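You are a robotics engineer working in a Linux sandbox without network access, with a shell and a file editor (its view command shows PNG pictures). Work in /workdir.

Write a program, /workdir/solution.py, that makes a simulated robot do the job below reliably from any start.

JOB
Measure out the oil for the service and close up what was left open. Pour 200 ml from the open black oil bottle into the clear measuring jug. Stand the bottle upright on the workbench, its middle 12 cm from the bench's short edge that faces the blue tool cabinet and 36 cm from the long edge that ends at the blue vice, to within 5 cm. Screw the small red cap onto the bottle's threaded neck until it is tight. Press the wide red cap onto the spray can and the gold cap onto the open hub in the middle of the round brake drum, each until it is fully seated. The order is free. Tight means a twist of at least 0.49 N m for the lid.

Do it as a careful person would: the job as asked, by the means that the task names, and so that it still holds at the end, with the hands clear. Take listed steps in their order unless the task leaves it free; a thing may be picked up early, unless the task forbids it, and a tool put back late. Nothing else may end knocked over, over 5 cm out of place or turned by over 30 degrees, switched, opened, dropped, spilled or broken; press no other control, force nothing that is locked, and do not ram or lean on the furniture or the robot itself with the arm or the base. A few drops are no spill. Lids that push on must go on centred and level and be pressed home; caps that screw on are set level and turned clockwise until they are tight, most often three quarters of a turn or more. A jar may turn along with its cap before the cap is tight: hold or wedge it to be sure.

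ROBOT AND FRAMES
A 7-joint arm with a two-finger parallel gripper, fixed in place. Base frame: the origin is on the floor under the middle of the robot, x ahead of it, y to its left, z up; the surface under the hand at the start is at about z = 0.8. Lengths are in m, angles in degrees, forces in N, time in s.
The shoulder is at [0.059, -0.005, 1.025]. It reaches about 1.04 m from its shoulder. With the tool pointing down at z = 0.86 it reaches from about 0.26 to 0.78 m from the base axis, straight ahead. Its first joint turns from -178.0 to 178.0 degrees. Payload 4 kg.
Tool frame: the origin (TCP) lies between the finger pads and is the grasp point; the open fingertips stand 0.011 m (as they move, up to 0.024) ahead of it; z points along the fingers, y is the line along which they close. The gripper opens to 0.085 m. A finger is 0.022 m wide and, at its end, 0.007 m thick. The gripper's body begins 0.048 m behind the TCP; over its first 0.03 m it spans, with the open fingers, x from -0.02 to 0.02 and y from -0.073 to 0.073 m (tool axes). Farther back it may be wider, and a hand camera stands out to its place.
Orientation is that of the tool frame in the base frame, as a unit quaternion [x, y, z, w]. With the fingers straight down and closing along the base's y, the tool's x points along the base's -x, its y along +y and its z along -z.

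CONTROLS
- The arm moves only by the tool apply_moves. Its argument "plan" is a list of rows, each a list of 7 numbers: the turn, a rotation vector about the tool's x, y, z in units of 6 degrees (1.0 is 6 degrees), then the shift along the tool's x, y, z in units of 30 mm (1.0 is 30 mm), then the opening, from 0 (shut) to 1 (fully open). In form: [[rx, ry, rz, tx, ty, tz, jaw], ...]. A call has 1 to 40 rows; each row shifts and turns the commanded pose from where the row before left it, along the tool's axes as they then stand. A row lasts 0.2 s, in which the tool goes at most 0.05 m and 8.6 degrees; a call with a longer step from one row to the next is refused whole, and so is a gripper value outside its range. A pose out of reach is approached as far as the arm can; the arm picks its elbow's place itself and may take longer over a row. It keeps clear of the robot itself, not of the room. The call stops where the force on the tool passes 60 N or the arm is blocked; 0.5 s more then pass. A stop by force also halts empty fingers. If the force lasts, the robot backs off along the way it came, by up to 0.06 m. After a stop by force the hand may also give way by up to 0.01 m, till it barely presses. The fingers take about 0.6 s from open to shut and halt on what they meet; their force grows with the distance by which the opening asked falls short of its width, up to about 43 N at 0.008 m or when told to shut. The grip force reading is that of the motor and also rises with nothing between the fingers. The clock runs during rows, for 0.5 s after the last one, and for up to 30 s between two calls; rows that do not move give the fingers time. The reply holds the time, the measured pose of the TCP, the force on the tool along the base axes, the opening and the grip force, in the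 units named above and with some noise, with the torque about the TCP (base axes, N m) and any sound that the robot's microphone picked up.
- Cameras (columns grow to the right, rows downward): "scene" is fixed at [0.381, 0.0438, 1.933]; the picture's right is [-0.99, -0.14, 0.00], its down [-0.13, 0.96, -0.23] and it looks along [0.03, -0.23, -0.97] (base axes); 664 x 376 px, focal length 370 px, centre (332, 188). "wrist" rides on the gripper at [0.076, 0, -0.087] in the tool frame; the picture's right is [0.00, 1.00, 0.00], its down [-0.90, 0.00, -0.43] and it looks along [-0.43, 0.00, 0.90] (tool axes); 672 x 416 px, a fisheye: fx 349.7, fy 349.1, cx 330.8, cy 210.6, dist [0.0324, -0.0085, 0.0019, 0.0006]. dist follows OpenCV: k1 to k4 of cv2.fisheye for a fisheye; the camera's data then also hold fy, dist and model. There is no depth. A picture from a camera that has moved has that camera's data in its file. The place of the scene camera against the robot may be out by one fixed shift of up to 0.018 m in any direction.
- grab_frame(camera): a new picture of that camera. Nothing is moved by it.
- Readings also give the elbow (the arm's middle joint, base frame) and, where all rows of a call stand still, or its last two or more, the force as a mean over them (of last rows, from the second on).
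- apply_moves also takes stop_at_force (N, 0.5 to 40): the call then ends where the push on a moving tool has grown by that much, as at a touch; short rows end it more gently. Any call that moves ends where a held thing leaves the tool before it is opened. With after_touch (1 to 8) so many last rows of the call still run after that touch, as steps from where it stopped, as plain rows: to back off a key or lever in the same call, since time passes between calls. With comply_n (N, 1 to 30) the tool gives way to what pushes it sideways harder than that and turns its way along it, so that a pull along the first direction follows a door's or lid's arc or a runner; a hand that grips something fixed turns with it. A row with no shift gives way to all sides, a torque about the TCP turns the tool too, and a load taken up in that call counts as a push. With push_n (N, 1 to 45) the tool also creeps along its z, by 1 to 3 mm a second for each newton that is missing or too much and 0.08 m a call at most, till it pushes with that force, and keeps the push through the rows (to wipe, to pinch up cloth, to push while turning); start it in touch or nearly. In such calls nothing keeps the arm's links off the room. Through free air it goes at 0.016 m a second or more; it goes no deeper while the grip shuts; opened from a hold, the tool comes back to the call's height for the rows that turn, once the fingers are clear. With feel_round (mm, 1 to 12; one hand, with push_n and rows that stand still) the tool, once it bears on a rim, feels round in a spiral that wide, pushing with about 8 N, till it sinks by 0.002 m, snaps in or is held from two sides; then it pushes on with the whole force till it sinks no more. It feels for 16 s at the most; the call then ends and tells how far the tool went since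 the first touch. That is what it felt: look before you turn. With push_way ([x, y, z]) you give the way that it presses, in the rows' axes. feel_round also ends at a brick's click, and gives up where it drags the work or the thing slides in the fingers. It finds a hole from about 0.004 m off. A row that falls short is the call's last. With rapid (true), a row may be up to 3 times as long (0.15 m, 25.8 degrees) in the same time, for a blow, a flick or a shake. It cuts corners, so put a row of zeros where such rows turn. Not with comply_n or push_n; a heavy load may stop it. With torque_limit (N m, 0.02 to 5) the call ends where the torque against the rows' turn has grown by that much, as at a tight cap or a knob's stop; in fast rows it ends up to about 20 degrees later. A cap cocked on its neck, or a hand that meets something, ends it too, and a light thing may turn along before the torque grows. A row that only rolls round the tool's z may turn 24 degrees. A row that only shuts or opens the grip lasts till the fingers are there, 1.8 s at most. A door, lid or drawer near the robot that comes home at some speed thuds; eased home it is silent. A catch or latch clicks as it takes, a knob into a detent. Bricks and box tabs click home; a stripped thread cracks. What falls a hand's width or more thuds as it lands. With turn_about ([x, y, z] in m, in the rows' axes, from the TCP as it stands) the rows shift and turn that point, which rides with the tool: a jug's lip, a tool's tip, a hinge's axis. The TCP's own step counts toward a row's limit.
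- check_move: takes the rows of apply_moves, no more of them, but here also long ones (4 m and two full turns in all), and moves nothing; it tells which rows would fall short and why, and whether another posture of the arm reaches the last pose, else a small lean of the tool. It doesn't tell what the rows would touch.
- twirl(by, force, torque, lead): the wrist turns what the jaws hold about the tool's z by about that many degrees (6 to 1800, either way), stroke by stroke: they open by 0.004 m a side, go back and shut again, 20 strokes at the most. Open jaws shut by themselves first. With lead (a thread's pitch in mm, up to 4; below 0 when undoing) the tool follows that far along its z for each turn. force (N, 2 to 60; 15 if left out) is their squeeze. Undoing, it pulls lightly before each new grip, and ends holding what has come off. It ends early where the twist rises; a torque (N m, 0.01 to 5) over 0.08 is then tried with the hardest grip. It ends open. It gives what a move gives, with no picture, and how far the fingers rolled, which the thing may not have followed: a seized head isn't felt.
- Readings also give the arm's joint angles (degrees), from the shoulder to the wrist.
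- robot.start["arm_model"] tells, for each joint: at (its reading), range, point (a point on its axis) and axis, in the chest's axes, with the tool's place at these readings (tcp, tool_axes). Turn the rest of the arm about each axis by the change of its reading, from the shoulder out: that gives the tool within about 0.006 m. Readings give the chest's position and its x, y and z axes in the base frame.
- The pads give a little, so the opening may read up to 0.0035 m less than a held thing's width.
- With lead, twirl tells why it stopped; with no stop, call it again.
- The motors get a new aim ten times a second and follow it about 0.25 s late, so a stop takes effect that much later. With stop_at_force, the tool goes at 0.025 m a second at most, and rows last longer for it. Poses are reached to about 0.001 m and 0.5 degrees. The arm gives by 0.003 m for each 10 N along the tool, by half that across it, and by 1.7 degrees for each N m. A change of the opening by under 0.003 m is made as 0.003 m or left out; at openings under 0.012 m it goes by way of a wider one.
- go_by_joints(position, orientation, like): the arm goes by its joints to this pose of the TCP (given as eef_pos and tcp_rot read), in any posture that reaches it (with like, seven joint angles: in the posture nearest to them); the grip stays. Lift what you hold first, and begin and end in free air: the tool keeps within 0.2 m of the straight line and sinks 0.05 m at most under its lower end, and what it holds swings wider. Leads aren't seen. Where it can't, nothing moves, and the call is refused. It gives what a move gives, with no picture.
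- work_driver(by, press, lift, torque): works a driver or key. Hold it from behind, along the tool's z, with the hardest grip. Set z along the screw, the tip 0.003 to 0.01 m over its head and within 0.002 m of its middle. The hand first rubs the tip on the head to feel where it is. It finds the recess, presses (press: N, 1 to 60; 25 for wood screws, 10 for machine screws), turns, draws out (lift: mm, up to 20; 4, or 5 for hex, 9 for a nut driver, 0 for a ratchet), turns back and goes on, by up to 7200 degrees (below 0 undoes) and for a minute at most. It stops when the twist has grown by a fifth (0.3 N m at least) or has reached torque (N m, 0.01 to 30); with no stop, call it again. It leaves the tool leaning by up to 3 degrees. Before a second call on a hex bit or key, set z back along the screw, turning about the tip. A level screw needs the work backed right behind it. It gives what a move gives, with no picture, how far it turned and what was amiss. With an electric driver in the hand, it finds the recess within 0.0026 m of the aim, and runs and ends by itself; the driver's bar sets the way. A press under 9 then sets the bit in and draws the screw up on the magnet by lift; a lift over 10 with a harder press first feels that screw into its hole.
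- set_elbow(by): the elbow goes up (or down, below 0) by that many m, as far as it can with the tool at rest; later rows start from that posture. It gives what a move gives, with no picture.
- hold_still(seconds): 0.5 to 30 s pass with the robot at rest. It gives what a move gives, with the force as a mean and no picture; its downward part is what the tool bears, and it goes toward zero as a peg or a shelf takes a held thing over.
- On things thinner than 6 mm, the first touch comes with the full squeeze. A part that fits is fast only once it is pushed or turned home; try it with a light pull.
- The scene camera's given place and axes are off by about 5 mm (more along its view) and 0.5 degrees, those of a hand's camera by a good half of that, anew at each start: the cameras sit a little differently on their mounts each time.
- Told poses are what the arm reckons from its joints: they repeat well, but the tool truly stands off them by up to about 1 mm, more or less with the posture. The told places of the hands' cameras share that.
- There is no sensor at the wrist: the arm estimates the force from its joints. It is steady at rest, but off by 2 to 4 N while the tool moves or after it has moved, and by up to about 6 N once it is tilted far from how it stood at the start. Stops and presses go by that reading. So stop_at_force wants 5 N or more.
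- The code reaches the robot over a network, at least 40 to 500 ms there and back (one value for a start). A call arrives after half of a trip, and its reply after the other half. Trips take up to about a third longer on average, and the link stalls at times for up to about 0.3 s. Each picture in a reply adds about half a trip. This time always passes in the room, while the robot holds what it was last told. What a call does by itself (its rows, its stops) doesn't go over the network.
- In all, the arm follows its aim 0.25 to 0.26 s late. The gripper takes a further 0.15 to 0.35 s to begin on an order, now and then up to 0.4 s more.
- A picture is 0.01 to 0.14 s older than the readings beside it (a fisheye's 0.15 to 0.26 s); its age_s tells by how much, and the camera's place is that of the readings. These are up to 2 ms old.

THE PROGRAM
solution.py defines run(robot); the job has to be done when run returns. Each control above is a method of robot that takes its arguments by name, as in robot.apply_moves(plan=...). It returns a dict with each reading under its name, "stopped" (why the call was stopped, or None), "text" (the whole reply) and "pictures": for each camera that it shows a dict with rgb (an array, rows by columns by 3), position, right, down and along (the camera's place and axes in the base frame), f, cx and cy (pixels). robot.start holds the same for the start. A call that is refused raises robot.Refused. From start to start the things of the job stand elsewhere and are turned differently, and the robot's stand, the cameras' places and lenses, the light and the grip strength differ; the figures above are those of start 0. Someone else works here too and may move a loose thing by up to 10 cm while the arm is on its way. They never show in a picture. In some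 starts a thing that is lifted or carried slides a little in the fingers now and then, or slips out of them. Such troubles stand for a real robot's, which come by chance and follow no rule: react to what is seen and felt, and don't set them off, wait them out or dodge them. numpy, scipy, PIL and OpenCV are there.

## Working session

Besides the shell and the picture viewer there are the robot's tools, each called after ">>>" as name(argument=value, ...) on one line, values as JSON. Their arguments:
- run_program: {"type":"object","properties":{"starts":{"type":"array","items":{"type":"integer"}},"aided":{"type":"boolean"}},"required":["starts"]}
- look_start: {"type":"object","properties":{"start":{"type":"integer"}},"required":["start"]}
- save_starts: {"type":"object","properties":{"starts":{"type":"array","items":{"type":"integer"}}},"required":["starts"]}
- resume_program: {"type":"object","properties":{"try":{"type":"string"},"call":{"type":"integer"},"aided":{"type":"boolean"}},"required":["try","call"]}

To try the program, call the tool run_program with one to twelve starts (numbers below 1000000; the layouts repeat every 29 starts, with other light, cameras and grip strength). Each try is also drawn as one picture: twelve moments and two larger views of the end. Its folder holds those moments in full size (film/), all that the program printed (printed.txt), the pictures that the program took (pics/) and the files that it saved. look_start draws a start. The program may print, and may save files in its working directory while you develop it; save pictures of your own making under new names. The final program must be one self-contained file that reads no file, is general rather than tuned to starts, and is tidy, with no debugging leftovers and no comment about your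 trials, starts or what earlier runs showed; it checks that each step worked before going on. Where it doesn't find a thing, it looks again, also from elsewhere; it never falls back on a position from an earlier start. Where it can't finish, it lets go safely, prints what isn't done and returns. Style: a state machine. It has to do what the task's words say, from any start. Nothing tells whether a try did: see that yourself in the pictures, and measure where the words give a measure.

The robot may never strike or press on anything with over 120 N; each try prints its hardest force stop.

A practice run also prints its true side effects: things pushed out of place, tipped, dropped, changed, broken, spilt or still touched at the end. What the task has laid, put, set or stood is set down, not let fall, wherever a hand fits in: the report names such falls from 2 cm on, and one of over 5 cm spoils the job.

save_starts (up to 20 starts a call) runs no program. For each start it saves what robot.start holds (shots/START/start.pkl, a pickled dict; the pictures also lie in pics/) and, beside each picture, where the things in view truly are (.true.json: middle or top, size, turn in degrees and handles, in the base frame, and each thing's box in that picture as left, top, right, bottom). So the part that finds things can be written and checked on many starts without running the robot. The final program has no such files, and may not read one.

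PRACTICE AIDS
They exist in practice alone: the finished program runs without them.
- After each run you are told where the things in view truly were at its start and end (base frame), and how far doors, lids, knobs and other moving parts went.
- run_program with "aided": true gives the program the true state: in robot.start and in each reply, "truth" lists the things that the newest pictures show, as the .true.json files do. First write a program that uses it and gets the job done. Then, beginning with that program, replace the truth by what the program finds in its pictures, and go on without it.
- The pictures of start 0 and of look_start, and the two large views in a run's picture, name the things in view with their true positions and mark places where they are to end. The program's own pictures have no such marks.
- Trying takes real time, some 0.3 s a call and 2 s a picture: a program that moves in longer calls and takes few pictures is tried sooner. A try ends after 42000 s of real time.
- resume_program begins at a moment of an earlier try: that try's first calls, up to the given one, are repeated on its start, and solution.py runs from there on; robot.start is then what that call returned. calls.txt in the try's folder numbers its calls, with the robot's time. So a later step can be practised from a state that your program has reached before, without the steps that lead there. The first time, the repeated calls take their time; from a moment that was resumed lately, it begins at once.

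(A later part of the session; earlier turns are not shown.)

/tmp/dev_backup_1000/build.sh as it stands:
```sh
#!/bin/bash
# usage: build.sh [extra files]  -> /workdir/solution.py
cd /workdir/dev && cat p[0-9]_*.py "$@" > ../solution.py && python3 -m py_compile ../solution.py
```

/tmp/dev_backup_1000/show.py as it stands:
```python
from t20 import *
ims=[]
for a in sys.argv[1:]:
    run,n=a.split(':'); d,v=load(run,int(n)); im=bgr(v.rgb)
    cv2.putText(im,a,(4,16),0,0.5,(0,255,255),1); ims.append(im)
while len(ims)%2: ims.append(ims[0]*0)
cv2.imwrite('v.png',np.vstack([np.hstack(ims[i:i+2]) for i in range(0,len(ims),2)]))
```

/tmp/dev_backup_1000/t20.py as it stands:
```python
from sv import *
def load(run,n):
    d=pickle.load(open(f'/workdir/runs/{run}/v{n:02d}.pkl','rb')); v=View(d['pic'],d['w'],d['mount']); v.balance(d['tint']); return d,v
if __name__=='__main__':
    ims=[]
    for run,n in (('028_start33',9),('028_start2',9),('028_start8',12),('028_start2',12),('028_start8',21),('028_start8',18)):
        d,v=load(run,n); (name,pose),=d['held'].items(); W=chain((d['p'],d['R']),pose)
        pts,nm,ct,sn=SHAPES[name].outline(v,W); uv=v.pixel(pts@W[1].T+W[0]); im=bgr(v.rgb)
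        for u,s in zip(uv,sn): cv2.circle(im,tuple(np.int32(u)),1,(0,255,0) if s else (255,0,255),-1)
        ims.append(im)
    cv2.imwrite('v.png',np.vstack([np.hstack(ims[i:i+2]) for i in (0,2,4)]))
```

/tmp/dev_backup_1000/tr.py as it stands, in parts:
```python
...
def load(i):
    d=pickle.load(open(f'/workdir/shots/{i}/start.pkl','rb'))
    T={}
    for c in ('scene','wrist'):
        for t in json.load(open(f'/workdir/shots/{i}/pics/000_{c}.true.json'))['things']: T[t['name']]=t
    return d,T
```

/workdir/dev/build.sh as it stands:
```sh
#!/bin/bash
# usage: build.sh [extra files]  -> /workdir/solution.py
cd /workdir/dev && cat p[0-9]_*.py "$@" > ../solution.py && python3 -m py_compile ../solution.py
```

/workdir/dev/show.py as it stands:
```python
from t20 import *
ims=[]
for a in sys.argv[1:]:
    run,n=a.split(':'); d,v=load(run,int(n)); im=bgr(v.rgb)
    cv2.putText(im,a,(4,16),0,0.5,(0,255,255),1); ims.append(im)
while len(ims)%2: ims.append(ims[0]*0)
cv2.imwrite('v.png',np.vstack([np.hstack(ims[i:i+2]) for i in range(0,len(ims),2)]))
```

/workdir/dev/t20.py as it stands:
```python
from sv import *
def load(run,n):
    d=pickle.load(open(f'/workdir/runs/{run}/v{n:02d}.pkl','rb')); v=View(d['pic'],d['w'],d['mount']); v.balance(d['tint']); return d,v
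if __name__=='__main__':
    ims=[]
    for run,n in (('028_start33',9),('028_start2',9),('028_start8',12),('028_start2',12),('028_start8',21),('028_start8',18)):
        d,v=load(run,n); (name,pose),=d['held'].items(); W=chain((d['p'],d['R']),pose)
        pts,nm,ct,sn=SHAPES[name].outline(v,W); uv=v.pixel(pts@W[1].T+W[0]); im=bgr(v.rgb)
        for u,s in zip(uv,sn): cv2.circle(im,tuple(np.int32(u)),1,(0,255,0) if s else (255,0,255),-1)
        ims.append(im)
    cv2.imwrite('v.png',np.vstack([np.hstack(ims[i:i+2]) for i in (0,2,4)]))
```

```bash
cd /workdir/runs; python3 - <<'E'
import re,pickle,glob
for r,name in (('034_start119','gold cap'),('034_start5','gold cap'),('035_start8','gold cap'),('036_start23','gold cap'),('036_start5','wide cap'),('036_start8','wide cap'),('038_start27','gold cap')):
    seq=[]
    for f in sorted(glob.glob(r+'/v*.pkl'),key=lambda f:int(re.findall(r'v(\d+)',f)[-1])):
        d=pickle.load(open(f,'rb')); t=(d['truth'] or {}).get(name)
        if t and name not in d['held']:
            k=(tuple(round(x,2) for x in t['centre']),t['tilt'])
            if not seq or seq[-1]!=k: seq.append(k)
    print(r,name,seq[:6])
E
grep -n -E "fetch_cap|TROUBLE|spot gold|set_down|take \[" 035_start8/log.txt | sed -e 's/q \[[^]]*\]//' | cut -c1-150 | tail -32
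```

```text
034_start119 gold cap [((0.37, -0.45, 0.81), 0), ((0.22, -0.43, 0.81), 0)]
034_start5 gold cap [((0.53, -0.11, 0.81), 0), ((0.55, -0.1, 0.81), 0)]
035_start8 gold cap [((0.53, 0.19, 0.81), 0), ((0.52, 0.19, 0.81), 0)]
036_start23 gold cap [((0.63, -0.01, 0.81), 0), ((0.81, -0.0, 0.88), 0)]
036_start5 wide cap [((0.73, 0.16, 0.82), 0), ((0.64, 0.09, 0.82), 180), ((0.51, -0.13, 0.83), 90), ((0.59, -0.01, 0.82), 0), ((0.61, 0.17, 0.95), 0)]
036_start8 wide cap [((0.73, 0.46, 0.82), 0), ((0.47, 0.26, 0.83), 90), ((0.58, 0.17, 0.82), 0), ((0.63, 0.65, 0.95), 0)]
038_start27 gold cap [((0.44, -0.45, 0.81), 0), ((0.49, -0.48, 0.81), 0), ((0.61, -0.59, 0.88), 0), ((0.6, -0.59, 0.88), 0)]
254: 860.9 TROUBLE no way found for the arm
255: 860.9 TROUBLE no way found for the arm
258: 865.5 TROUBLE no way found for the arm
259: 865.5 TROUBLE no way found for the arm
262: 870.1 TROUBLE no way found for the arm
263: 870.1 TROUBLE no way found for the arm
266: 874.8 TROUBLE no way found for the arm
267: 874.8 TROUBLE no way found for the arm
270: 878.1 TROUBLE no way found for the arm
271: 878.1 TROUBLE no way found for the arm
274: 881.4 TROUBLE no way found for the arm
275: 881.4 TROUBLE no way found for the arm
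278: 884.5 TROUBLE no way found for the arm
279: 884.5 TROUBLE no way found for the arm
282: 887.7 TROUBLE no way found for the arm
283: 887.7 TROUBLE no way found for the arm
286: 891.0 TROUBLE no way found for the arm
287: 891.0 TROUBLE no way found for the arm
290: 894.2 TROUBLE no way found for the arm
291: 894.2 TROUBLE no way found for the arm
294: 898.3 TROUBLE no way found for the arm
295: 898.3 TROUBLE no way found for the arm
298: 902.2 TROUBLE no way found for the arm
299: 902.2 TROUBLE no way found for the arm
302: 905.4 TROUBLE no way found for the arm
303: 905.4 TROUBLE no way found for the arm
306: 908.6 TROUBLE no way found for the arm
307: 908.6 TROUBLE no way found for the arm
310: 911.8 TROUBLE no way found for the arm
311: 911.8 TROUBLE no way found for the arm
314: 915.1 TROUBLE no way found for the arm
315: 915.1 TROUBLE no way found for the arm
```

```bash
cd /workdir/runs; sed -n 222,253p 035_start8/log.txt | sed -e 's/q \[[^]]*\]//' | cut -c1-170; for r in 034_start33 034_start5 035_start4 036_start5 036_start8 037_start8; do echo == $r; grep -B2 -A1 REFUSED $r/log.txt | cut -c1-110 | head -12; done
```

```text
 808.2 #491 choose survey (real 2969)
 808.2 #491 take_cap gold cap (real 2969)
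 816.9   v89 spot gold cap moved 0.7  tilt 0 [0.6532 0.184  0.8   ]
 816.9 #494 fetch_cap gold cap (real 2979)
 822.9   v90 spot gold cap moved 3.9  tilt 180 [0.6497 0.1825 0.83  ]
 829.0 TROUBLE the fingers don't hold the gold cap
 829.0 #500 recover gold cap (real 2995)
 833.5 #504 put_down gold cap (real 3002)
 833.5 TROUBLE no way found for the arm
 833.5 TROUBLE no way found for the arm
 833.5 #504 recover gold cap (real 3002)
 838.1 #508 put_down gold cap (real 3009)
 838.1 TROUBLE no way found for the arm
 838.1 TROUBLE no way found for the arm
 838.1 #508 recover gold cap (real 3009)
 842.6 #512 put_down gold cap (real 3016)
 842.6 TROUBLE no way found for the arm
 842.6 TROUBLE no way found for the arm
 842.6 #512 recover gold cap (real 3016)
 847.1 #516 put_down gold cap (real 3024)
 847.1 TROUBLE no way found for the arm
 847.1 TROUBLE no way found for the arm
 847.1 #516 recover gold cap (real 3024)
 851.8 #520 put_down gold cap (real 3032)
 851.8 TROUBLE no way found for the arm
 851.8 TROUBLE no way found for the arm
 851.8 #520 recover gold cap (real 3032)
 856.3 #524 put_down gold cap (real 3040)
 856.3 TROUBLE no way found for the arm
 856.3 TROUBLE no way found for the arm
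 856.3 #524 recover gold cap (real 3040)
 860.9 #528 put_down gold cap (real 3048)
== 034_start33
  77.4   v10 spot gold cap moved 1.0 q [0.92 0.92 0.1  0.07 0.16] tilt 0 err [ 1.1 -1.8] true tilt 0
  85.2      take ['gold cap', 0.0] -> 86 w 0.0491 25.9 z 0.8796 lean 35
  85.2    REFUSED go_by_joints it found no way there; nothing moved
  85.2    REFUSED go_by_joints it found no way there; nothing moved
  87.7    REFUSED go_by_joints it found no way there; nothing moved
 103.9 LAID gold cap 90 axis [-0.87 -0.5   0.  ] at [ 0.51  -0.122  0.832]
== 034_start5
  81.0    MOVED gold cap [0.53, -0.11, 0.815] (t=77.8) -> [0.535, -0.108, 0.815] yaw 179.0 tilt 0
  84.6      take ['gold cap', 0.0] -> 86 w 0.0492 28.4 z 0.8797 lean 35
  84.6    REFUSED go_by_joints it found no way there; nothing moved
  84.6    REFUSED go_by_joints it found no way there; nothing moved
  87.0    #51 go_by_joints {} [0.5096, -0.1166, 0.9274] F [-1.4, -6.0, -2.5] w 0.0 stopped: the held thing lef
== 035_start4
 214.0       weigh tilt 88.18 F -8.810 n 4 poured 187.2 ahead 192.6 left 354 sd 8 true tilt 87 real 1113
 218.5 #123 measure oil (real 1188)
 218.5    REFUSED go_by_joints it found no way there; nothing moved
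 225.1    REFUSED go_by_joints it found no way there; nothing moved
 225.1    REFUSED go_by_joints it found no way there; nothing moved
 231.9   v21 refit bottle [-1.9  0.9  5.3] 1.8 w 0.0557 err [-2.5  0.3  0.2] tilt 2 model 1.7
== 036_start5
 189.9       weigh tilt 84.48 F -8.920 n 6 poured 177.6 ahead 189.0 left 526 sd 11 true tilt 84 real 1318
 194.1 #110 measure oil (real 1457)
 194.1    REFUSED go_by_joints it found no way there; nothing moved
 204.5   v24 refit bottle [-16.8   0.5  -4.6] 2.9 w 0.0559 err [ 9.6  7.1 10.7] tilt 9 model 2.9
--
 204.5 #117 stand_bottle bottle (real 1477)
 204.5 #117 put_down bottle (real 1477)
 210.1    REFUSED go_by_joints it found no way there; nothing moved
 218.3   v25 refit bottle [10.6 -1.4  7.8] 6.0 w 0.0559 err [ 0.1  0.  -0. ] tilt 6 model 6.1
--
 471.9      take ['wide cap'] -> 1 w 0.06 12.0 z 0.8877 lean 35
 471.9 #249 put_down wide cap (real 1875)
== 036_start8
   0.0 #0 survey survey (real 0)
   9.8    REFUSED go_by_joints it found no way there; nothing moved
   9.8    REFUSED go_by_joints it found no way there; nothing moved
   9.8    REFUSED go_by_joints it found no way there; nothing moved
   9.8    REFUSED go_by_joints it found no way there; nothing moved
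  29.1   v06 survey {'drum': [0.768, 0.206], 'bottle': [0.49, 0.583], 'jug': [0.373, 0.722], 'can': [0.628, 0.
--
  93.2 #58 recover wide cap (real 124)
  98.8 #62 survey wide cap (real 129)
 105.1    REFUSED go_by_joints it found no way there; nothing moved
 105.1    REFUSED go_by_joints it found no way there; nothing moved
 105.1    REFUSED go_by_joints it found no way there; nothing moved
== 037_start8
   0.0 #0 survey survey (real 0)
   9.8    REFUSED go_by_joints it found no way there; nothing moved
   9.8    REFUSED go_by_joints it found no way there; nothing moved
   9.8    REFUSED go_by_joints it found no way there; nothing moved
   9.8    REFUSED go_by_joints it found no way there; nothing moved
  30.4   v06 survey {'drum': [0.768, 0.206], 'bottle': [0.49, 0.583], 'jug': [0.373, 0.722], 'can': [0.628, 0.
```

```bash
cd /workdir/dev; OMP_NUM_THREADS=1 python3 plan29.py 21 0 | cut -c1-400; ./build.sh x_log.py
```

```text
21 take 872/0.1/25|set_c 37/0.1/25|SHIFT 224/0.1/25|take 54/0.6/15|set_c 69/0.1/15|take 22/0.6/62|find_ 237/0.1/62|aim 452/0.3/96|put_d 205/0.4/62|oil_i 130/0.4/50|oil_i 130/0.2/50|oil_i 130/0.4/50|The jug holds 200 ml, as seen.
take 69/0.3/0|set_c 17/0.3/0|wedge 42/1.5/0| 18s
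0 take 876/0.2/15|set_c 25/0.2/15|take 312/0.3/15|set_c 61/0.1/15|SHIFT 415/0.2/0|take 41/0.3/54|find_ 322/0.1/54|aim 395/0.8/97|put_d 187/0.2/54|oil_i 130/0.2/50|oil_i 130/0.6/50|oil_i 130/0.7/50|The jug holds 200 ml, as seen.
take 72/0.3/0|set_c 21/0.3/0|wedge 45/0.4/0| 23s
```

>>> run_program(starts=[300,304,309,310,312,314,291,293,306,315,318,290])

```text
start 300: the program ran to its end; ended at 956 s after 477 calls; force stops 0; side effects: none; picture: runs/041_start300/film.png
truly, at the start (base frame, m): motor oil bottle middle [0.53, -0.061, 0.911], turned -132.0 degrees; measuring jug middle [0.569, -0.258, 0.872], turned 135.0 degrees; workbench top top [0.622, -0.297, 0.8], turned 135.0 degrees; penetrating oil can middle [0.661, -0.373, 0.881], turned 111.0 degrees; brake drum middle [0.482, -0.654, 0.834], turned -135.0 degrees; spark plug middle [0.431, -0.403, 0.843], turned 149.0 degrees; mower cylinder head middle [0.431, -0.403, 0.818], turned 149.0 degrees; lid middle [0.311, -0.438, 0.811], turned 135.0 degrees; vice jaw middle [0.099, -0.382, 0.87], slid to -0.0 (shut 0.0, open 0.08)
truly, at the end (base frame, m): motor oil bottle middle [0.381, -0.301, 0.911], turned 45.0 degrees; measuring jug middle [0.569, -0.258, 0.872], turned 135.0 degrees; workbench top top [0.622, -0.297, 0.8], turned 135.0 degrees; penetrating oil can middle [0.661, -0.371, 0.881], turned 111.0 degrees; brake drum middle [0.482, -0.654, 0.834], turned -135.0 degrees; lid middle [0.381, -0.301, 1.016], turned 48.0 degrees; vice jaw middle [0.099, -0.382, 0.87], slid to 0.0 (shut 0.0, open 0.08); vice screw bar middle [0.046, -0.329, 0.846], turned to 0.0 degrees (shut 0.0, open 200.0); spark plug middle [0.431, -0.403, 0.843], turned 149.0 degrees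; mower cylinder head middle [0.431, -0.403, 0.818], turned 149.0 degrees
truly, parts that move: vice jaw slides from 0 (shut) to 80 (open) mm: -0 at the start, -0 to -0 on the way, 0 at the end; vice screw bar turns from 0 (shut) to 200 (open) degrees: -0 at the start, -0 to -0 on the way, 0 at the end; first side latch turns from 0 (shut) to 80 (open) degrees: 55 at the start, 55 to 55 on the way, 55 at the end
The jug holds 164 ml, as seen.
The jug holds 193 ml, as seen.
set_cap: the small cap does not go onto its seat
wedge: the small cap did not come tight

start 304: the program ran to its end; ended at 595 s after 310 calls; force stops 0; side effects: none; picture: runs/041_start304/film.png
truly, at the start (base frame, m): motor oil bottle middle [0.406, -0.058, 0.911], turned 129.0 degrees; measuring jug middle [0.58, -0.168, 0.872], turned 53.0 degrees; penetrating oil can middle [0.77, -0.334, 0.881], turned 131.0 degrees; brake drum middle [0.471, -0.689, 0.834], turned -136.0 degrees; vice jaw middle [0.099, -0.311, 0.87], slid to -0.0 (shut 0.0, open 0.08); lid middle [0.311, -0.368, 0.811], turned 135.0 degrees; vice screw bar middle [0.046, -0.258, 0.846], turned to -0.0 degrees (shut 0.0, open 200.0); spark plug middle [0.431, -0.332, 0.843], turned 149.0 degrees; mower cylinder head middle [0.431, -0.332, 0.818], turned 149.0 degrees; grease cap middle [0.297, -0.523, 0.815], turned 135.0 degrees
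truly, at the end (base frame, m): motor oil bottle middle [0.364, -0.235, 0.911], turned 34.0 degrees; measuring jug middle [0.58, -0.168, 0.872], turned 53.0 degrees; workbench top top [0.622, -0.226, 0.8], turned 135.0 degrees; penetrating oil can middle [0.77, -0.334, 0.881], turned 131.0 degrees; brake drum middle [0.471, -0.689, 0.834], turned -136.0 degrees; lid middle [0.364, -0.235, 1.016], turned 100.0 degrees; vice jaw middle [0.099, -0.311, 0.87], slid to 0.0 (shut 0.0, open 0.08); spark plug middle [0.431, -0.332, 0.843], turned 149.0 degrees; vice screw bar middle [0.046, -0.258, 0.846], turned to 0.0 degrees (shut 0.0, open 200.0); mower cylinder head middle [0.431, -0.332, 0.818], turned 149.0 degrees
truly, parts that move: vice jaw slides from 0 (shut) to 80 (open) mm: -0 at the start, -0 to -0 on the way, 0 at the end; vice screw bar turns from 0 (shut) to 200 (open) degrees: -0 at the start, -0 to -0 on the way, 0 at the end; first side latch turns from 0 (shut) to 80 (open) degrees: 55 at the start, 55 to 55 on the way, 55 at the end; second front latch turns from 0 (shut) to 80 (open) degrees: 55 at the start, 55 to 55 on the way, 55 at the end
The jug holds 166 ml, as seen.
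The jug holds 201 ml, as seen.

start 309: the program ran to its end; ended at 657 s after 310 calls; force stops 0; side effects: none; picture: runs/041_start309/film.png
truly, at the start (base frame, m): motor oil bottle middle [0.335, 0.286, 0.911], turned -92.0 degrees; measuring jug middle [0.526, 0.139, 0.872], turned -176.0 degrees; penetrating oil can middle [0.734, 0.192, 0.881], turned 57.0 degrees; brake drum middle [0.804, -0.201, 0.834], turned 59.0 degrees
truly, at the end (base frame, m): motor oil bottle middle [0.397, -0.007, 0.911], turned -131.0 degrees; measuring jug middle [0.526, 0.139, 0.872], turned -176.0 degrees; workbench top top [0.6, 0.18, 0.8], turned 180.0 degrees; penetrating oil can middle [0.734, 0.192, 0.881], turned 57.0 degrees; brake drum middle [0.804, -0.201, 0.834], turned 59.0 degrees; lid middle [0.397, -0.007, 1.016], turned 131.0 degrees; spark plug middle [0.54, -0.03, 0.843], turned -166.0 degrees; vice jaw middle [0.289, -0.25, 0.87], slid to 0.0 (shut 0.0, open 0.08); mower cylinder head middle [0.54, -0.03, 0.818], turned -166.0 degrees; vice screw bar middle [0.215, -0.25, 0.846], turned to 0.0 degrees (shut 0.0, open 200.0)
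truly, parts that move: vice jaw slides from 0 (shut) to 80 (open) mm: -0 at the start, -0 to -0 on the way, 0 at the end; vice screw bar turns from 0 (shut) to 200 (open) degrees: -0 at the start, -0 to -0 on the way, 0 at the end; first side latch turns from 0 (shut) to 80 (open) degrees: 55 at the start, 55 to 55 on the way, 55 at the end
The jug holds 163 ml, as seen.
The jug holds 198 ml, as seen.

start 310: the program ran to its end; ended at 1024 s after 547 calls; force stops 0; side effects: none; picture: runs/041_start310/film.png
truly, at the start (base frame, m): motor oil bottle middle [0.367, 0.706, 0.911], turned -179.0 degrees; measuring jug middle [0.482, 0.593, 0.872], turned 0.0 degrees; workbench top top [0.55, 0.63, 0.8], turned 180.0 degrees; penetrating oil can middle [0.637, 0.604, 0.881], turned 17.0 degrees; brake drum middle [0.714, 0.242, 0.834], turned -113.0 degrees; vice jaw middle [0.24, 0.2, 0.87], slid to -0.0 (shut 0.0, open 0.08); vice screw bar middle [0.165, 0.2, 0.846], turned to -0.0 degrees (shut 0.0, open 200.0); lid middle [0.43, 0.31, 0.811], turned 180.0 degrees; spark plug middle [0.49, 0.42, 0.843], turned -166.0 degrees; mower cylinder head middle [0.49, 0.42, 0.818], turned -166.0 degrees; grease cap middle [0.53, 0.19, 0.815], turned 180.0 degrees
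truly, at the end (base frame, m): motor oil bottle middle [0.351, 0.452, 0.911], turned -45.0 degrees; measuring jug middle [0.468, 0.599, 0.872], turned -13.0 degrees; workbench top top [0.55, 0.63, 0.8], turned 180.0 degrees; penetrating oil can middle [0.64, 0.602, 0.881], turned 22.0 degrees; brake drum middle [0.714, 0.242, 0.834], turned -113.0 degrees; vice jaw middle [0.24, 0.2, 0.87], slid to -0.0 (shut 0.0, open 0.08); vice screw bar middle [0.165, 0.2, 0.846], turned to -0.0 degrees (shut 0.0, open 200.0); lid middle [0.43, 0.31, 0.811], turned 180.0 degrees; spark plug middle [0.49, 0.42, 0.843], turned -166.0 degrees; mower cylinder head middle [0.49, 0.42, 0.818], turned -166.0 degrees
truly, parts that move: vice jaw slides from 0 (shut) to 80 (open) mm: -0 at the start, -0 to -0 on the way, -0 at the end; vice screw bar turns from 0 (shut) to 200 (open) degrees: -0 at the start, -0 to -0 on the way, -0 at the end; first side latch turns from 0 (shut) to 80 (open) degrees: 55 at the start, 55 to 55 on the way, 55 at the end
take_bottle: a move fell short: out of reach
recover: the bottle does not come to stand
take_bottle: a move fell short: stopped in row 4: the arm was blocked; the commanded pose is now the measured one
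take_bottle: a move fell short: stopped in row 4: the arm was blocked; the commanded pose is now the measured one
recover: a move fell short: stopped in row 1: the arm was blocked; the commanded pose is now the measured one
take_cap: the hand can't get at the bottle
take_cap: the hand can't get at the bottle
take_cap: the hand can't get at the bottle
take_cap: the hand can't get at the bottle
take_cap: the hand can't get at the bottle
stand_bottle: the arm was stopped on its way: the arm was blocked; the commanded pose is now the measured one
Not done: the oil is not measured out
Not done: the small cap is not tight on the bottle

start 312: the program ran to its end; ended at 663 s after 317 calls; force stops 0; side effects: none; picture: runs/041_start312/film.png
truly, at the start (base frame, m): motor oil bottle middle [0.424, 0.38, 0.911], turned 88.0 degrees; measuring jug middle [0.577, 0.416, 0.872], turned -85.0 degrees; workbench top top [0.6, 0.38, 0.8], turned 180.0 degrees; penetrating oil can middle [0.732, 0.38, 0.881], turned -143.0 degrees; brake drum middle [0.799, -0.084, 0.834], turned -177.0 degrees; spark plug middle [0.54, 0.17, 0.843], turned -166.0 degrees; mower cylinder head middle [0.54, 0.17, 0.818], turned -166.0 degrees; lid middle [0.48, 0.06, 0.811], turned 180.0 degrees; vice jaw middle [0.29, -0.05, 0.87], slid to -0.0 (shut 0.0, open 0.08)
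truly, at the end (base frame, m): motor oil bottle middle [0.405, 0.195, 0.911], turned 82.0 degrees; measuring jug middle [0.577, 0.416, 0.872], turned -85.0 degrees; workbench top top [0.6, 0.38, 0.8], turned 180.0 degrees; penetrating oil can middle [0.73, 0.379, 0.881], turned -143.0 degrees; brake drum middle [0.799, -0.084, 0.834], turned -177.0 degrees; lid middle [0.405, 0.195, 1.016], turned 9.0 degrees; vice jaw middle [0.29, -0.05, 0.87], slid to 0.0 (shut 0.0, open 0.08); vice screw bar middle [0.215, -0.05, 0.846], turned to 0.0 degrees (shut 0.0, open 200.0); spark plug middle [0.54, 0.17, 0.843], turned -166.0 degrees; mower cylinder head middle [0.54, 0.17, 0.818], turned -166.0 degrees
truly, parts that move: vice jaw slides from 0 (shut) to 80 (open) mm: -0 at the start, -0 to -0 on the way, 0 at the end; vice screw bar turns from 0 (shut) to 200 (open) degrees: -0 at the start, -0 to -0 on the way, 0 at the end; first side latch turns from 0 (shut) to 80 (open) degrees: 55 at the start, 55 to 55 on the way, 55 at the end; second front latch turns from 0 (shut) to 80 (open) degrees: 55 at the start, 55 to 55 on the way, 55 at the end
The jug holds 178 ml, as seen.
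The jug holds 197 ml, as seen.

start 314: the program did not end by itself; ended at 28 s after 18 calls; force stops 0; side effects: none; picture: runs/041_start314/film.png
truly, at the start (base frame, m): motor oil bottle middle [0.366, 0.453, 0.911], turned 7.0 degrees; measuring jug middle [0.557, 0.437, 0.872], turned 167.0 degrees; workbench top top [0.6, 0.38, 0.8], turned 180.0 degrees; penetrating oil can middle [0.798, 0.398, 0.881], turned 86.0 degrees; brake drum middle [0.719, -0.003, 0.834], turned -87.0 degrees; vice jaw middle [0.29, -0.05, 0.87], slid to -0.0 (shut 0.0, open 0.08); lid middle [0.48, 0.06, 0.811], turned 180.0 degrees; vice screw bar middle [0.215, -0.05, 0.846], turned to -0.0 degrees (shut 0.0, open 200.0); spark plug middle [0.54, 0.17, 0.843], turned -166.0 degrees; mower cylinder head middle [0.54, 0.17, 0.818], turned -166.0 degrees; grease cap middle [0.58, -0.06, 0.815], turned 180.0 degrees; wheel nut middle [0.682, 0.03, 0.856], turned -87.0 degrees
truly, at the end (base frame, m): motor oil bottle middle [0.366, 0.453, 0.911], turned 7.0 degrees; measuring jug middle [0.557, 0.437, 0.872], turned 167.0 degrees; workbench top top [0.6, 0.38, 0.8], turned 180.0 degrees; penetrating oil can middle [0.798, 0.398, 0.881], turned 86.0 degrees; brake drum middle [0.719, -0.003, 0.834], turned -87.0 degrees; lid middle [0.48, 0.06, 0.811], turned 180.0 degrees; wheel nut middle [0.682, 0.03, 0.856], turned -87.0 degrees; vice jaw middle [0.29, -0.05, 0.87], slid to -0.0 (shut 0.0, open 0.08); spark plug middle [0.54, 0.17, 0.843], turned -166.0 degrees; grease cap middle [0.58, -0.06, 0.815], turned 180.0 degrees; wheel nut middle [0.685, -0.04, 0.856], turned -87.0 degrees; mower cylinder head middle [0.54, 0.17, 0.818], turned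 -166.0 degrees; wheel nut middle [0.753, 0.034, 0.856], turned -87.0 degrees; wheel nut middle [0.756, -0.037, 0.856], turned -87.0 degrees
truly, parts that move: vice jaw slides from 0 (shut) to 80 (open) mm: -0 at the start, -0 to -0 on the way, -0 at the end; vice screw bar turns from 0 (shut) to 200 (open) degrees: -0 at the start, -0 to -0 on the way, -0 at the end

start 291: the program ran to its end; ended at 598 s after 292 calls; force stops 0; side effects: none; picture: runs/041_start291/film.png
truly, at the start (base frame, m): motor oil bottle middle [0.729, -0.28, 0.911], turned -135.0 degrees; measuring jug middle [0.708, -0.49, 0.872], turned 98.0 degrees; workbench top top [0.63, -0.55, 0.8], turned 90.0 degrees; penetrating oil can middle [0.555, -0.494, 0.881], turned -128.0 degrees; brake drum middle [0.205, -0.686, 0.834], turned -75.0 degrees; vice jaw middle [0.2, -0.239, 0.87], slid to -0.0 (shut 0.0, open 0.08); vice screw bar middle [0.2, -0.165, 0.846], turned to -0.0 degrees (shut 0.0, open 200.0); lid middle [0.31, -0.43, 0.811], turned 90.0 degrees; grease cap middle [0.19, -0.53, 0.815], turned 90.0 degrees; spark plug middle [0.42, -0.49, 0.843], turned 104.0 degrees
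truly, at the end (base frame, m): motor oil bottle middle [0.445, -0.354, 0.911], turned 170.0 degrees; measuring jug middle [0.708, -0.49, 0.872], turned 98.0 degrees; workbench top top [0.63, -0.55, 0.8], turned 90.0 degrees; penetrating oil can middle [0.555, -0.494, 0.881], turned -128.0 degrees; brake drum middle [0.205, -0.686, 0.834], turned -75.0 degrees; lid middle [0.445, -0.354, 1.016], turned 80.0 degrees; vice jaw middle [0.2, -0.239, 0.87], slid to 0.0 (shut 0.0, open 0.08); lid middle [0.555, -0.494, 0.953], turned 108.0 degrees; vice screw bar middle [0.2, -0.165, 0.846], turned to 0.0 degrees (shut 0.0, open 200.0); spark plug middle [0.42, -0.49, 0.843], turned 104.0 degrees; mower cylinder head middle [0.42, -0.49, 0.818], turned 104.0 degrees
truly, parts that move: vice jaw slides from 0 (shut) to 80 (open) mm: -0 at the start, -0 to -0 on the way, 0 at the end; vice screw bar turns from 0 (shut) to 200 (open) degrees: -0 at the start, -0 to -0 on the way, 0 at the end; first side latch turns from 0 (shut) to 80 (open) degrees: 55 at the start, 55 to 55 on the way, 55 at the end; second front latch turns from 0 (shut) to 80 (open) degrees: 55 at the start, 55 to 55 on the way, 55 at the end
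The jug holds 185 ml, as seen.
The jug holds 204 ml, as seen.

start 293: the program ran to its end; ended at 665 s after 312 calls; force stops 0; side effects: none; picture: runs/041_start293/film.png
truly, at the start (base frame, m): motor oil bottle middle [0.517, 0.07, 0.911], turned -143.0 degrees; measuring jug middle [0.668, -0.129, 0.872], turned -125.0 degrees; workbench top top [0.693, -0.156, 0.8], turned 135.0 degrees; penetrating oil can middle [0.762, -0.314, 0.881], turned 103.0 degrees; brake drum middle [0.52, -0.582, 0.834], turned -13.0 degrees; vice jaw middle [0.169, -0.24, 0.87], slid to -0.0 (shut 0.0, open 0.08); spark plug middle [0.502, -0.262, 0.843], turned 149.0 degrees; lid middle [0.382, -0.297, 0.811], turned 135.0 degrees; vice screw bar middle [0.117, -0.187, 0.846], turned to -0.0 degrees (shut 0.0, open 200.0); mower cylinder head middle [0.502, -0.262, 0.818], turned 149.0 degrees
truly, at the end (base frame, m): motor oil bottle middle [0.425, -0.15, 0.911], turned -144.0 degrees; measuring jug middle [0.668, -0.129, 0.872], turned -125.0 degrees; workbench top top [0.693, -0.156, 0.8], turned 135.0 degrees; penetrating oil can middle [0.76, -0.312, 0.881], turned 103.0 degrees; brake drum middle [0.52, -0.582, 0.834], turned -13.0 degrees; lid middle [0.425, -0.15, 1.016], turned -30.0 degrees; vice jaw middle [0.169, -0.24, 0.87], slid to 0.0 (shut 0.0, open 0.08); vice screw bar middle [0.117, -0.187, 0.846], turned to 0.0 degrees (shut 0.0, open 200.0); spark plug middle [0.502, -0.262, 0.843], turned 149.0 degrees; mower cylinder head middle [0.502, -0.262, 0.818], turned 149.0 degrees
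truly, parts that move: vice jaw slides from 0 (shut) to 80 (open) mm: -0 at the start, -0 to -0 on the way, 0 at the end; vice screw bar turns from 0 (shut) to 200 (open) degrees: -0 at the start, -0 to -0 on the way, 0 at the end; first side latch turns from 0 (shut) to 80 (open) degrees: 55 at the start, 55 to 55 on the way, 55 at the end
The jug holds 171 ml, as seen.
The jug holds 196 ml, as seen.

start 306: the program ran to its end; ended at 1083 s after 585 calls; force stops 0; side effects: brake drum/cap tipped; picture: runs/041_start306/film.png
truly, at the start (base frame, m): motor oil bottle middle [0.273, 0.718, 0.911], turned -91.0 degrees; measuring jug middle [0.426, 0.62, 0.872], turned -98.0 degrees; workbench top top [0.55, 0.63, 0.8], turned 180.0 degrees; penetrating oil can middle [0.624, 0.527, 0.881], turned 9.0 degrees; brake drum middle [0.757, 0.264, 0.834], turned 71.0 degrees; vice jaw middle [0.24, 0.2, 0.87], slid to -0.0 (shut 0.0, open 0.08)
truly, at the end (base frame, m): motor oil bottle middle [0.354, 0.449, 0.911], turned -104.0 degrees; measuring jug middle [0.426, 0.62, 0.872], turned -98.0 degrees; workbench top top [0.55, 0.63, 0.8], turned 180.0 degrees; penetrating oil can middle [0.624, 0.527, 0.881], turned 9.0 degrees; brake drum middle [0.757, 0.264, 0.834], turned 71.0 degrees
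truly, parts that move: vice jaw slides from 0 (shut) to 80 (open) mm: -0 at the start, -0 to -0 on the way, 0 at the end; vice screw bar turns from 0 (shut) to 200 (open) degrees: -0 at the start, -0 to -0 on the way, 0 at the end; first side latch turns from 0 (shut) to 80 (open) degrees: 55 at the start, 55 to 55 on the way, 55 at the end; second front latch turns from 0 (shut) to 80 (open) degrees: 55 at the start, 55 to 55 on the way, 55 at the end
set_cap: a move fell short: stopped in row 1: the held thing left the tool; the commanded pose is now the measured one
The jug holds 164 ml, as seen.
The jug holds 195 ml, as seen.
take_cap: the gold cap has not been found
take_cap: the gold cap has not been found
take_cap: the gold cap has not been found
take_cap: the gold cap has not been found
Not done: the gold cap is not pressed home on the hub

start 315: the program ran to its end; ended at 615 s after 331 calls; force stops 0; side effects: none; picture: runs/041_start315/film.png
truly, at the start (base frame, m): motor oil bottle middle [0.589, -0.389, 0.911], turned 3.0 degrees; measuring jug middle [0.57, -0.517, 0.872], turned 9.0 degrees; workbench top top [0.53, -0.65, 0.8], turned 90.0 degrees; penetrating oil can middle [0.467, -0.731, 0.881], turned 91.0 degrees; brake drum middle [0.145, -0.824, 0.834], turned 1.0 degrees; vice jaw middle [0.1, -0.34, 0.87], slid to -0.0 (shut 0.0, open 0.08); vice screw bar middle [0.1, -0.265, 0.846], turned to -0.0 degrees (shut 0.0, open 200.0)
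truly, at the end (base frame, m): motor oil bottle middle [0.352, -0.465, 0.911], turned -10.0 degrees; measuring jug middle [0.57, -0.517, 0.872], turned 9.0 degrees; workbench top top [0.53, -0.65, 0.8], turned 90.0 degrees; penetrating oil can middle [0.465, -0.729, 0.881], turned 93.0 degrees; brake drum middle [0.145, -0.824, 0.834], turned 1.0 degrees; lid middle [0.352, -0.465, 1.016], turned -80.0 degrees; vice jaw middle [0.1, -0.34, 0.87], slid to 0.0 (shut 0.0, open 0.08); vice screw bar middle [0.1, -0.265, 0.846], turned to 0.0 degrees (shut 0.0, open 200.0); spark plug middle [0.32, -0.59, 0.843], turned 104.0 degrees; mower cylinder head middle [0.32, -0.59, 0.818], turned 104.0 degrees
truly, parts that move: vice jaw slides from 0 (shut) to 80 (open) mm: -0 at the start, -0 to -0 on the way, 0 at the end; vice screw bar turns from 0 (shut) to 200 (open) degrees: -0 at the start, -0 to -0 on the way, 0 at the end; first side latch turns from 0 (shut) to 80 (open) degrees: 55 at the start, 55 to 55 on the way, 55 at the end; second front latch turns from 0 (shut) to 80 (open) degrees: 55 at the start, 55 to 55 on the way, 55 at the end
The jug holds 167 ml, as seen.
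The jug holds 204 ml, as seen.

start 318: the program ran to its end; ended at 608 s after 315 calls; force stops 0; side effects: none; picture: runs/041_start318/film.png
truly, at the start (base frame, m): motor oil bottle middle [0.329, 0.45, 0.911], turned 95.0 degrees; measuring jug middle [0.571, 0.418, 0.872], turned 146.0 degrees; workbench top top [0.6, 0.38, 0.8], turned 180.0 degrees; penetrating oil can middle [0.781, 0.327, 0.881], turned 176.0 degrees; brake drum middle [0.829, -0.057, 0.834], turned -17.0 degrees; vice jaw middle [0.29, -0.05, 0.87], slid to -0.0 (shut 0.0, open 0.08)
truly, at the end (base frame, m): motor oil bottle middle [0.409, 0.196, 0.911], turned 72.0 degrees; measuring jug middle [0.571, 0.418, 0.872], turned 146.0 degrees; workbench top top [0.6, 0.38, 0.8], turned 180.0 degrees; penetrating oil can middle [0.781, 0.324, 0.881], turned 176.0 degrees; brake drum middle [0.829, -0.057, 0.834], turned -17.0 degrees; lid middle [0.409, 0.196, 1.016], turned 146.0 degrees; vice jaw middle [0.29, -0.05, 0.87], slid to 0.0 (shut 0.0, open 0.08); vice screw bar middle [0.215, -0.05, 0.846], turned to 0.0 degrees (shut 0.0, open 200.0); spark plug middle [0.54, 0.17, 0.843], turned -166.0 degrees; mower cylinder head middle [0.54, 0.17, 0.818], turned -166.0 degrees
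truly, parts that move: vice jaw slides from 0 (shut) to 80 (open) mm: -0 at the start, -0 to -0 on the way, 0 at the end; vice screw bar turns from 0 (shut) to 200 (open) degrees: -0 at the start, -0 to -0 on the way, 0 at the end; first side latch turns from 0 (shut) to 80 (open) degrees: 55 at the start, 55 to 55 on the way, 55 at the end; second front latch turns from 0 (shut) to 80 (open) degrees: 55 at the start, 55 to 55 on the way, 55 at the end
The jug holds 178 ml, as seen.
The jug holds 192 ml, as seen.

start 290: the program ran to its end; ended at 717 s after 337 calls; force stops 0; side effects: none; picture: runs/041_start290/film.png
truly, at the start (base frame, m): motor oil bottle middle [0.397, 0.014, 0.911], turned 45.0 degrees; measuring jug middle [0.591, -0.133, 0.872], turned -31.0 degrees; workbench top top [0.552, -0.226, 0.8], turned 135.0 degrees; penetrating oil can middle [0.61, -0.374, 0.881], turned 79.0 degrees; brake drum middle [0.433, -0.663, 0.834], turned 7.0 degrees; vice jaw middle [0.028, -0.311, 0.87], slid to -0.0 (shut 0.0, open 0.08); vice screw bar middle [-0.025, -0.258, 0.846], turned to -0.0 degrees (shut 0.0, open 200.0); lid middle [0.24, -0.368, 0.811], turned 135.0 degrees; grease cap middle [0.226, -0.523, 0.815], turned 135.0 degrees
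truly, at the end (base frame, m): motor oil bottle middle [0.307, -0.222, 0.911], turned 4.0 degrees; measuring jug middle [0.591, -0.133, 0.872], turned -31.0 degrees; workbench top top [0.552, -0.226, 0.8], turned 135.0 degrees; penetrating oil can middle [0.61, -0.374, 0.881], turned 79.0 degrees; brake drum middle [0.433, -0.663, 0.834], turned 7.0 degrees; lid middle [0.307, -0.222, 1.016], turned -87.0 degrees; vice jaw middle [0.028, -0.311, 0.87], slid to 0.0 (shut 0.0, open 0.08); spark plug middle [0.361, -0.332, 0.843], turned 149.0 degrees; vice screw bar middle [-0.025, -0.258, 0.846], turned to 0.0 degrees (shut 0.0, open 200.0); mower cylinder head middle [0.361, -0.332, 0.818], turned 149.0 degrees
truly, parts that move: vice jaw slides from 0 (shut) to 80 (open) mm: -0 at the start, -0 to -0 on the way, 0 at the end; vice screw bar turns from 0 (shut) to 200 (open) degrees: -0 at the start, -0 to -0 on the way, 0 at the end; first side latch turns from 0 (shut) to 80 (open) degrees: 55 at the start, 55 to 55 on the way, 55 at the end; second front latch turns from 0 (shut) to 80 (open) degrees: 55 at the start, 55 to 55 on the way, 55 at the end
The jug holds 187 ml, as seen.
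The jug holds 209 ml, as seen.
```

```bash
cd /workdir/runs; tail -25 041_start314/printed.txt | cut -c1-200; cat 041_start314/log.txt; echo ====; cut -c1-200 041_start310/log.txt | sed -n 28,100p | sed -e 's/the commanded pose.*//' 
```

```text
   0.0 #0 survey survey (real 0)
====
 117.3      take ['wide cap'] -> 85 w 0.0605 16.2 z 0.8825 lean 35
 117.3 #63 set_cap wide cap (real 391)
 123.5   v13 refit wide cap [1.5 0.1 0.6] 1.1 w 0.0605
 123.5   v13 spot can moved 0.6 q [0.83 0.83 0.14 0.16 0.11] tilt 0 [0.6366 0.6036 0.8   ]
 131.7    #71 apply_moves {'push_n': 14} [0.6349, 0.6023, 0.9641] F [0.6, -0.3, 14.0] w 0.0651 
 140.1 #74 check_cap wide cap (real 422)
 144.3   v14 spot wide cap moved 0.5 q [1.32 0.15 0.37 0.37 0.36] tilt 0 [0.637  0.6039 0.93  ]
 144.3 #77 press_cap wide cap (real 427)
 151.9    #81 apply_moves {'push_n': 15} [0.6305, 0.5978, 1.0012] F [2.0, 2.3, 13.8] w 0.0 
 155.4    #82 apply_moves {'push_n': 25} [0.6294, 0.5965, 1.0004] F [3.1, 3.5, 24.9] w 0.0 heard: snap
 160.6    SHORT [ -2.4  -0.7 -31.6] 2.8 [46.2, 52.0, -1.8, 38.1, 3.1, 55.1, -3.2] 5.1, -3.2]|elbow: [0.2939, 0.2348, 1.284]|joints allow a turn about the tool's z of: [190.0, -190.0]|chest position: [
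 164.8 #85 check_cap wide cap (real 449)
 168.5   v15 spot wide cap moved 0.6 q [1.32 0.35 0.44 0.03 0.3 ] tilt 0 [0.6365 0.6036 0.93  ]
 168.5 #88 choose wide cap (real 454)
 168.5 #88 take_bottle oil (real 454)
 173.7   v16 spot bottle moved 0.9 q [1.09 1.09 1.09 1.09 0.23] tilt 0 [0.3668 0.706  0.8   ]
 191.5   v17 spot bottle moved 2.7 q [1.27 1.27 0.72 0.12 0.41] tilt 0 [0.3642 0.706  0.8   ]
 207.0    SHORT [  0.1  -2.2 -26.4] 2.1 [83.5, 76.1, -33.2, 32.7, 100.5, 95.4, -104.8] 0.1131, 0.4041, 1.1289]|joints allow a turn about the tool's z of: [70.0, -280.0]|chest position: [0.0001, 0.0002
 207.0 TROUBLE a move fell short: out of reach
 207.0 #100 recover oil (real 494)
 210.1   v18 refit bottle [-0.2  0.1  2.9] 0.2 w 0.0554
 219.8 TROUBLE the bottle does not come to stand
 219.8 #107 recover oil (real 514)
 222.8   v19 refit bottle [0.9 0.  0.9] 0.8 w 0.0554
 229.1    #114 apply_moves {'stop_at_force': 7} [0.3411, 0.7088, 0.9263] F [-1.1, 1.3, -2.4] w 0.0554 stopped in row 10: the force on the tool changed by as much as was asked; 
 234.4      set_down ['bottle'] ->  w 0.085 0.1 z 0.9232 lean 69
 239.4 #118 survey oil (real 540)
 250.4    REFUSED go_by_joints it found no way there; nothing moved
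 250.4    REFUSED go_by_joints it found no way there; nothing moved
 250.4    REFUSED go_by_joints it found no way there; nothing moved
 250.4    REFUSED go_by_joints it found no way there; nothing moved
 250.4    REFUSED go_by_joints it found no way there; nothing moved
 250.4    REFUSED go_by_joints it found no way there; nothing moved
 250.4    REFUSED go_by_joints it found no way there; nothing moved
 250.4    REFUSED go_by_joints it found no way there; nothing moved
 250.4    REFUSED go_by_joints it found no way there; nothing moved
 250.4    REFUSED go_by_joints it found no way there; nothing moved
 284.7   v25 survey {'bottle': [0.368, 0.709], 'jug': [0.466, 0.594], 'small cap': [0.429, 0.311]} missed []
 284.7 #149 choose survey (real 591)
 284.7 #149 take_bottle oil (real 591)
 294.3   v26 spot bottle moved 0.6 q [1.1  1.1  1.11 1.11 0.21] tilt 0 [0.3685 0.7096 0.8   ]
 307.7   v27 spot bottle moved 2.0 q [1.27 1.27 1.27 0.15 0.  ] tilt 0 [0.3665 0.7101 0.8   ]
 321.5    #162 apply_moves {} [0.3395, 0.7055, 0.9347] F [-0.2, 0.4, -7.2] w 0.0554 stopped in row 4: the arm was blocked; 
 323.9 TROUBLE a move fell short: stopped in row 4: the arm was blocked; 
 323.9 #162 recover oil (real 630)
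 327.0   v28 refit bottle [0.4 0.5 3.6] 0.9 w 0.0554
 332.1    #169 apply_moves {'stop_at_force': 7} [0.3398, 0.709, 0.9254] F [0.0, 0.2, -2.3] w 0.0554 stopped in row 11: the force on the tool changed by as much as was asked; 
 337.7      set_down ['bottle'] ->  w 0.085 0.0 z 0.9257 lean 70
 342.8 #173 survey oil (real 656)
 353.5    REFUSED go_by_joints it found no way there; nothing moved
 353.5    REFUSED go_by_joints it found no way there; nothing moved
 353.5    REFUSED go_by_joints it found no way there; nothing moved
 353.5    REFUSED go_by_joints it found no way there; nothing moved
 353.5    REFUSED go_by_joints it found no way there; nothing moved
 353.5    REFUSED go_by_joints it found no way there; nothing moved
 353.5    REFUSED go_by_joints it found no way there; nothing moved
 353.5    REFUSED go_by_joints it found no way there; nothing moved
 353.5    REFUSED go_by_joints it found no way there; nothing moved
 353.5    REFUSED go_by_joints it found no way there; nothing moved
 387.6   v34 survey {'bottle': [0.367, 0.71], 'jug': [0.465, 0.593], 'small cap': [0.429, 0.31]} missed []
 387.6 #204 choose survey (real 703)
 387.6 #204 take_bottle oil (real 703)
 398.1   v35 spot bottle moved 1.3 q [1.1  1.09 1.09 0.35 0.36] tilt 0 [0.368  0.7107 0.8   ]
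 412.4   v36 spot bottle moved 3.3 q [1.27 1.27 1.27 0.71 0.25] tilt 0 [0.3647 0.711  0.8   ]
 426.2    #217 apply_moves {} [0.337, 0.7078, 0.9386] F [1.4, -0.2, -6.5] w 0.0554 stopped in row 4: the arm was blocked; 
 428.5 TROUBLE a move fell short: stopped in row 4: the arm was blocked; 
 428.5 #217 recover oil (real 741)
 431.5   v37 refit bottle [-0.  -0.4  3.4] 0.4 w 0.0554
 434.1    #222 apply_moves {} [0.3375, 0.7053, 0.9415] F [-0.1, 0.9, -7.2] w 0.0554 stopped in row 1: the arm was blocked; 
 435.8 TROUBLE a move fell short: stopped in row 1: the arm was blocked; 
 435.8 #222 recover oil (real 753)
 438.8   v38 refit bottle [0.9 0.4 0.7] 0.7 w 0.0554
 445.5    #229 apply_moves {'stop_at_force': 7} [0.338, 0.7058, 0.926] F [1.1, 0.7, -3.1] w 0.0554 stopped in row 13: the force on the tool changed by as much as was asked; 
```

```bash
cd /workdir/runs; cut -c1-260 041_start306/log.txt | sed -n 1,24p | sed -e 's/the commanded pose.*//'; cd ../dev; python3 show.py 041_start306:{8,9,10,11,12,13}
```

```text
   0.0 #0 survey survey (real 0)
  31.3   v06 survey {'drum': [0.755, 0.263], 'bottle': [0.273, 0.717], 'jug': [0.427, 0.634], 'can': [0.623, 0.525], 'wide cap': [0.729, 0.458], 'gold cap': [0.529, 0.19], 'small cap': [0.429, 0.31]} missed []
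  31.3 #20 choose survey (real 298)
  31.3 #20 take_cap gold cap (real 298)
  36.9   v07 spot gold cap moved 1.5 q [1.02 1.02 0.2  0.15 0.2 ] tilt 0 [0.5284 0.1882 0.8   ]
  45.3   v08 spot gold cap moved 0.6 q [0.98 0.98 0.13 0.1  0.08] tilt 0 [0.529  0.1883 0.8   ]
  54.5      take ['gold cap'] -> 36 w 0.049 32.6 z 0.8862 lean 15
  54.5 #30 set_cap gold cap (real 323)
  59.1   v09 refit gold cap [-0.6  0.2  0.9] 0.5 w 0.049
  59.1   v09 spot drum moved 0.6 q [0.93 0.93 0.12 0.1  0.04] tilt 0 [0.7554 0.2622 0.8   ]
  61.4    #35 apply_moves {} [0.7553, 0.2626, 0.9357] F [-1.0, 0.3, 1.1] w 0.0 stopped in row 1: the held thing left the tool; 
  62.1 TROUBLE a move fell short: stopped in row 1: the held thing left the tool; 
  62.1 #35 recover gold cap (real 336)
  68.6 #39 survey gold cap (real 343)
 100.1   v15 survey {'drum': [0.755, 0.263], 'bottle': [0.273, 0.717], 'jug': [0.427, 0.634], 'can': [0.623, 0.525], 'wide cap': [0.729, 0.458], 'gold cap': None, 'small cap': [0.429, 0.309]} missed ['gold cap']
 132.7   v21 survey {'gold cap': None} missed ['gold cap']
 162.6   v27 survey {'gold cap': None} missed ['gold cap']
 162.6 #95 choose survey (real 441)
 162.6 #95 take_cap wide cap (real 441)
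 171.6   v28 spot wide cap moved 0.7 q [1.35 1.35 0.07 0.07 0.37] tilt 0 [0.7294 0.4576 0.8   ]
 182.0   v29 spot wide cap moved 0.6 q [1.35 1.35 0.15 0.09 0.05] tilt 0 [0.7299 0.4578 0.8   ]
 191.7      take ['wide cap'] -> 87 w 0.0608 12.6 z 0.8835 lean 35
 191.7 #107 set_cap wide cap (real 469)
 197.4   v30 refit wide cap [0.3 0.2 0.4] 1.1 w 0.0608
```

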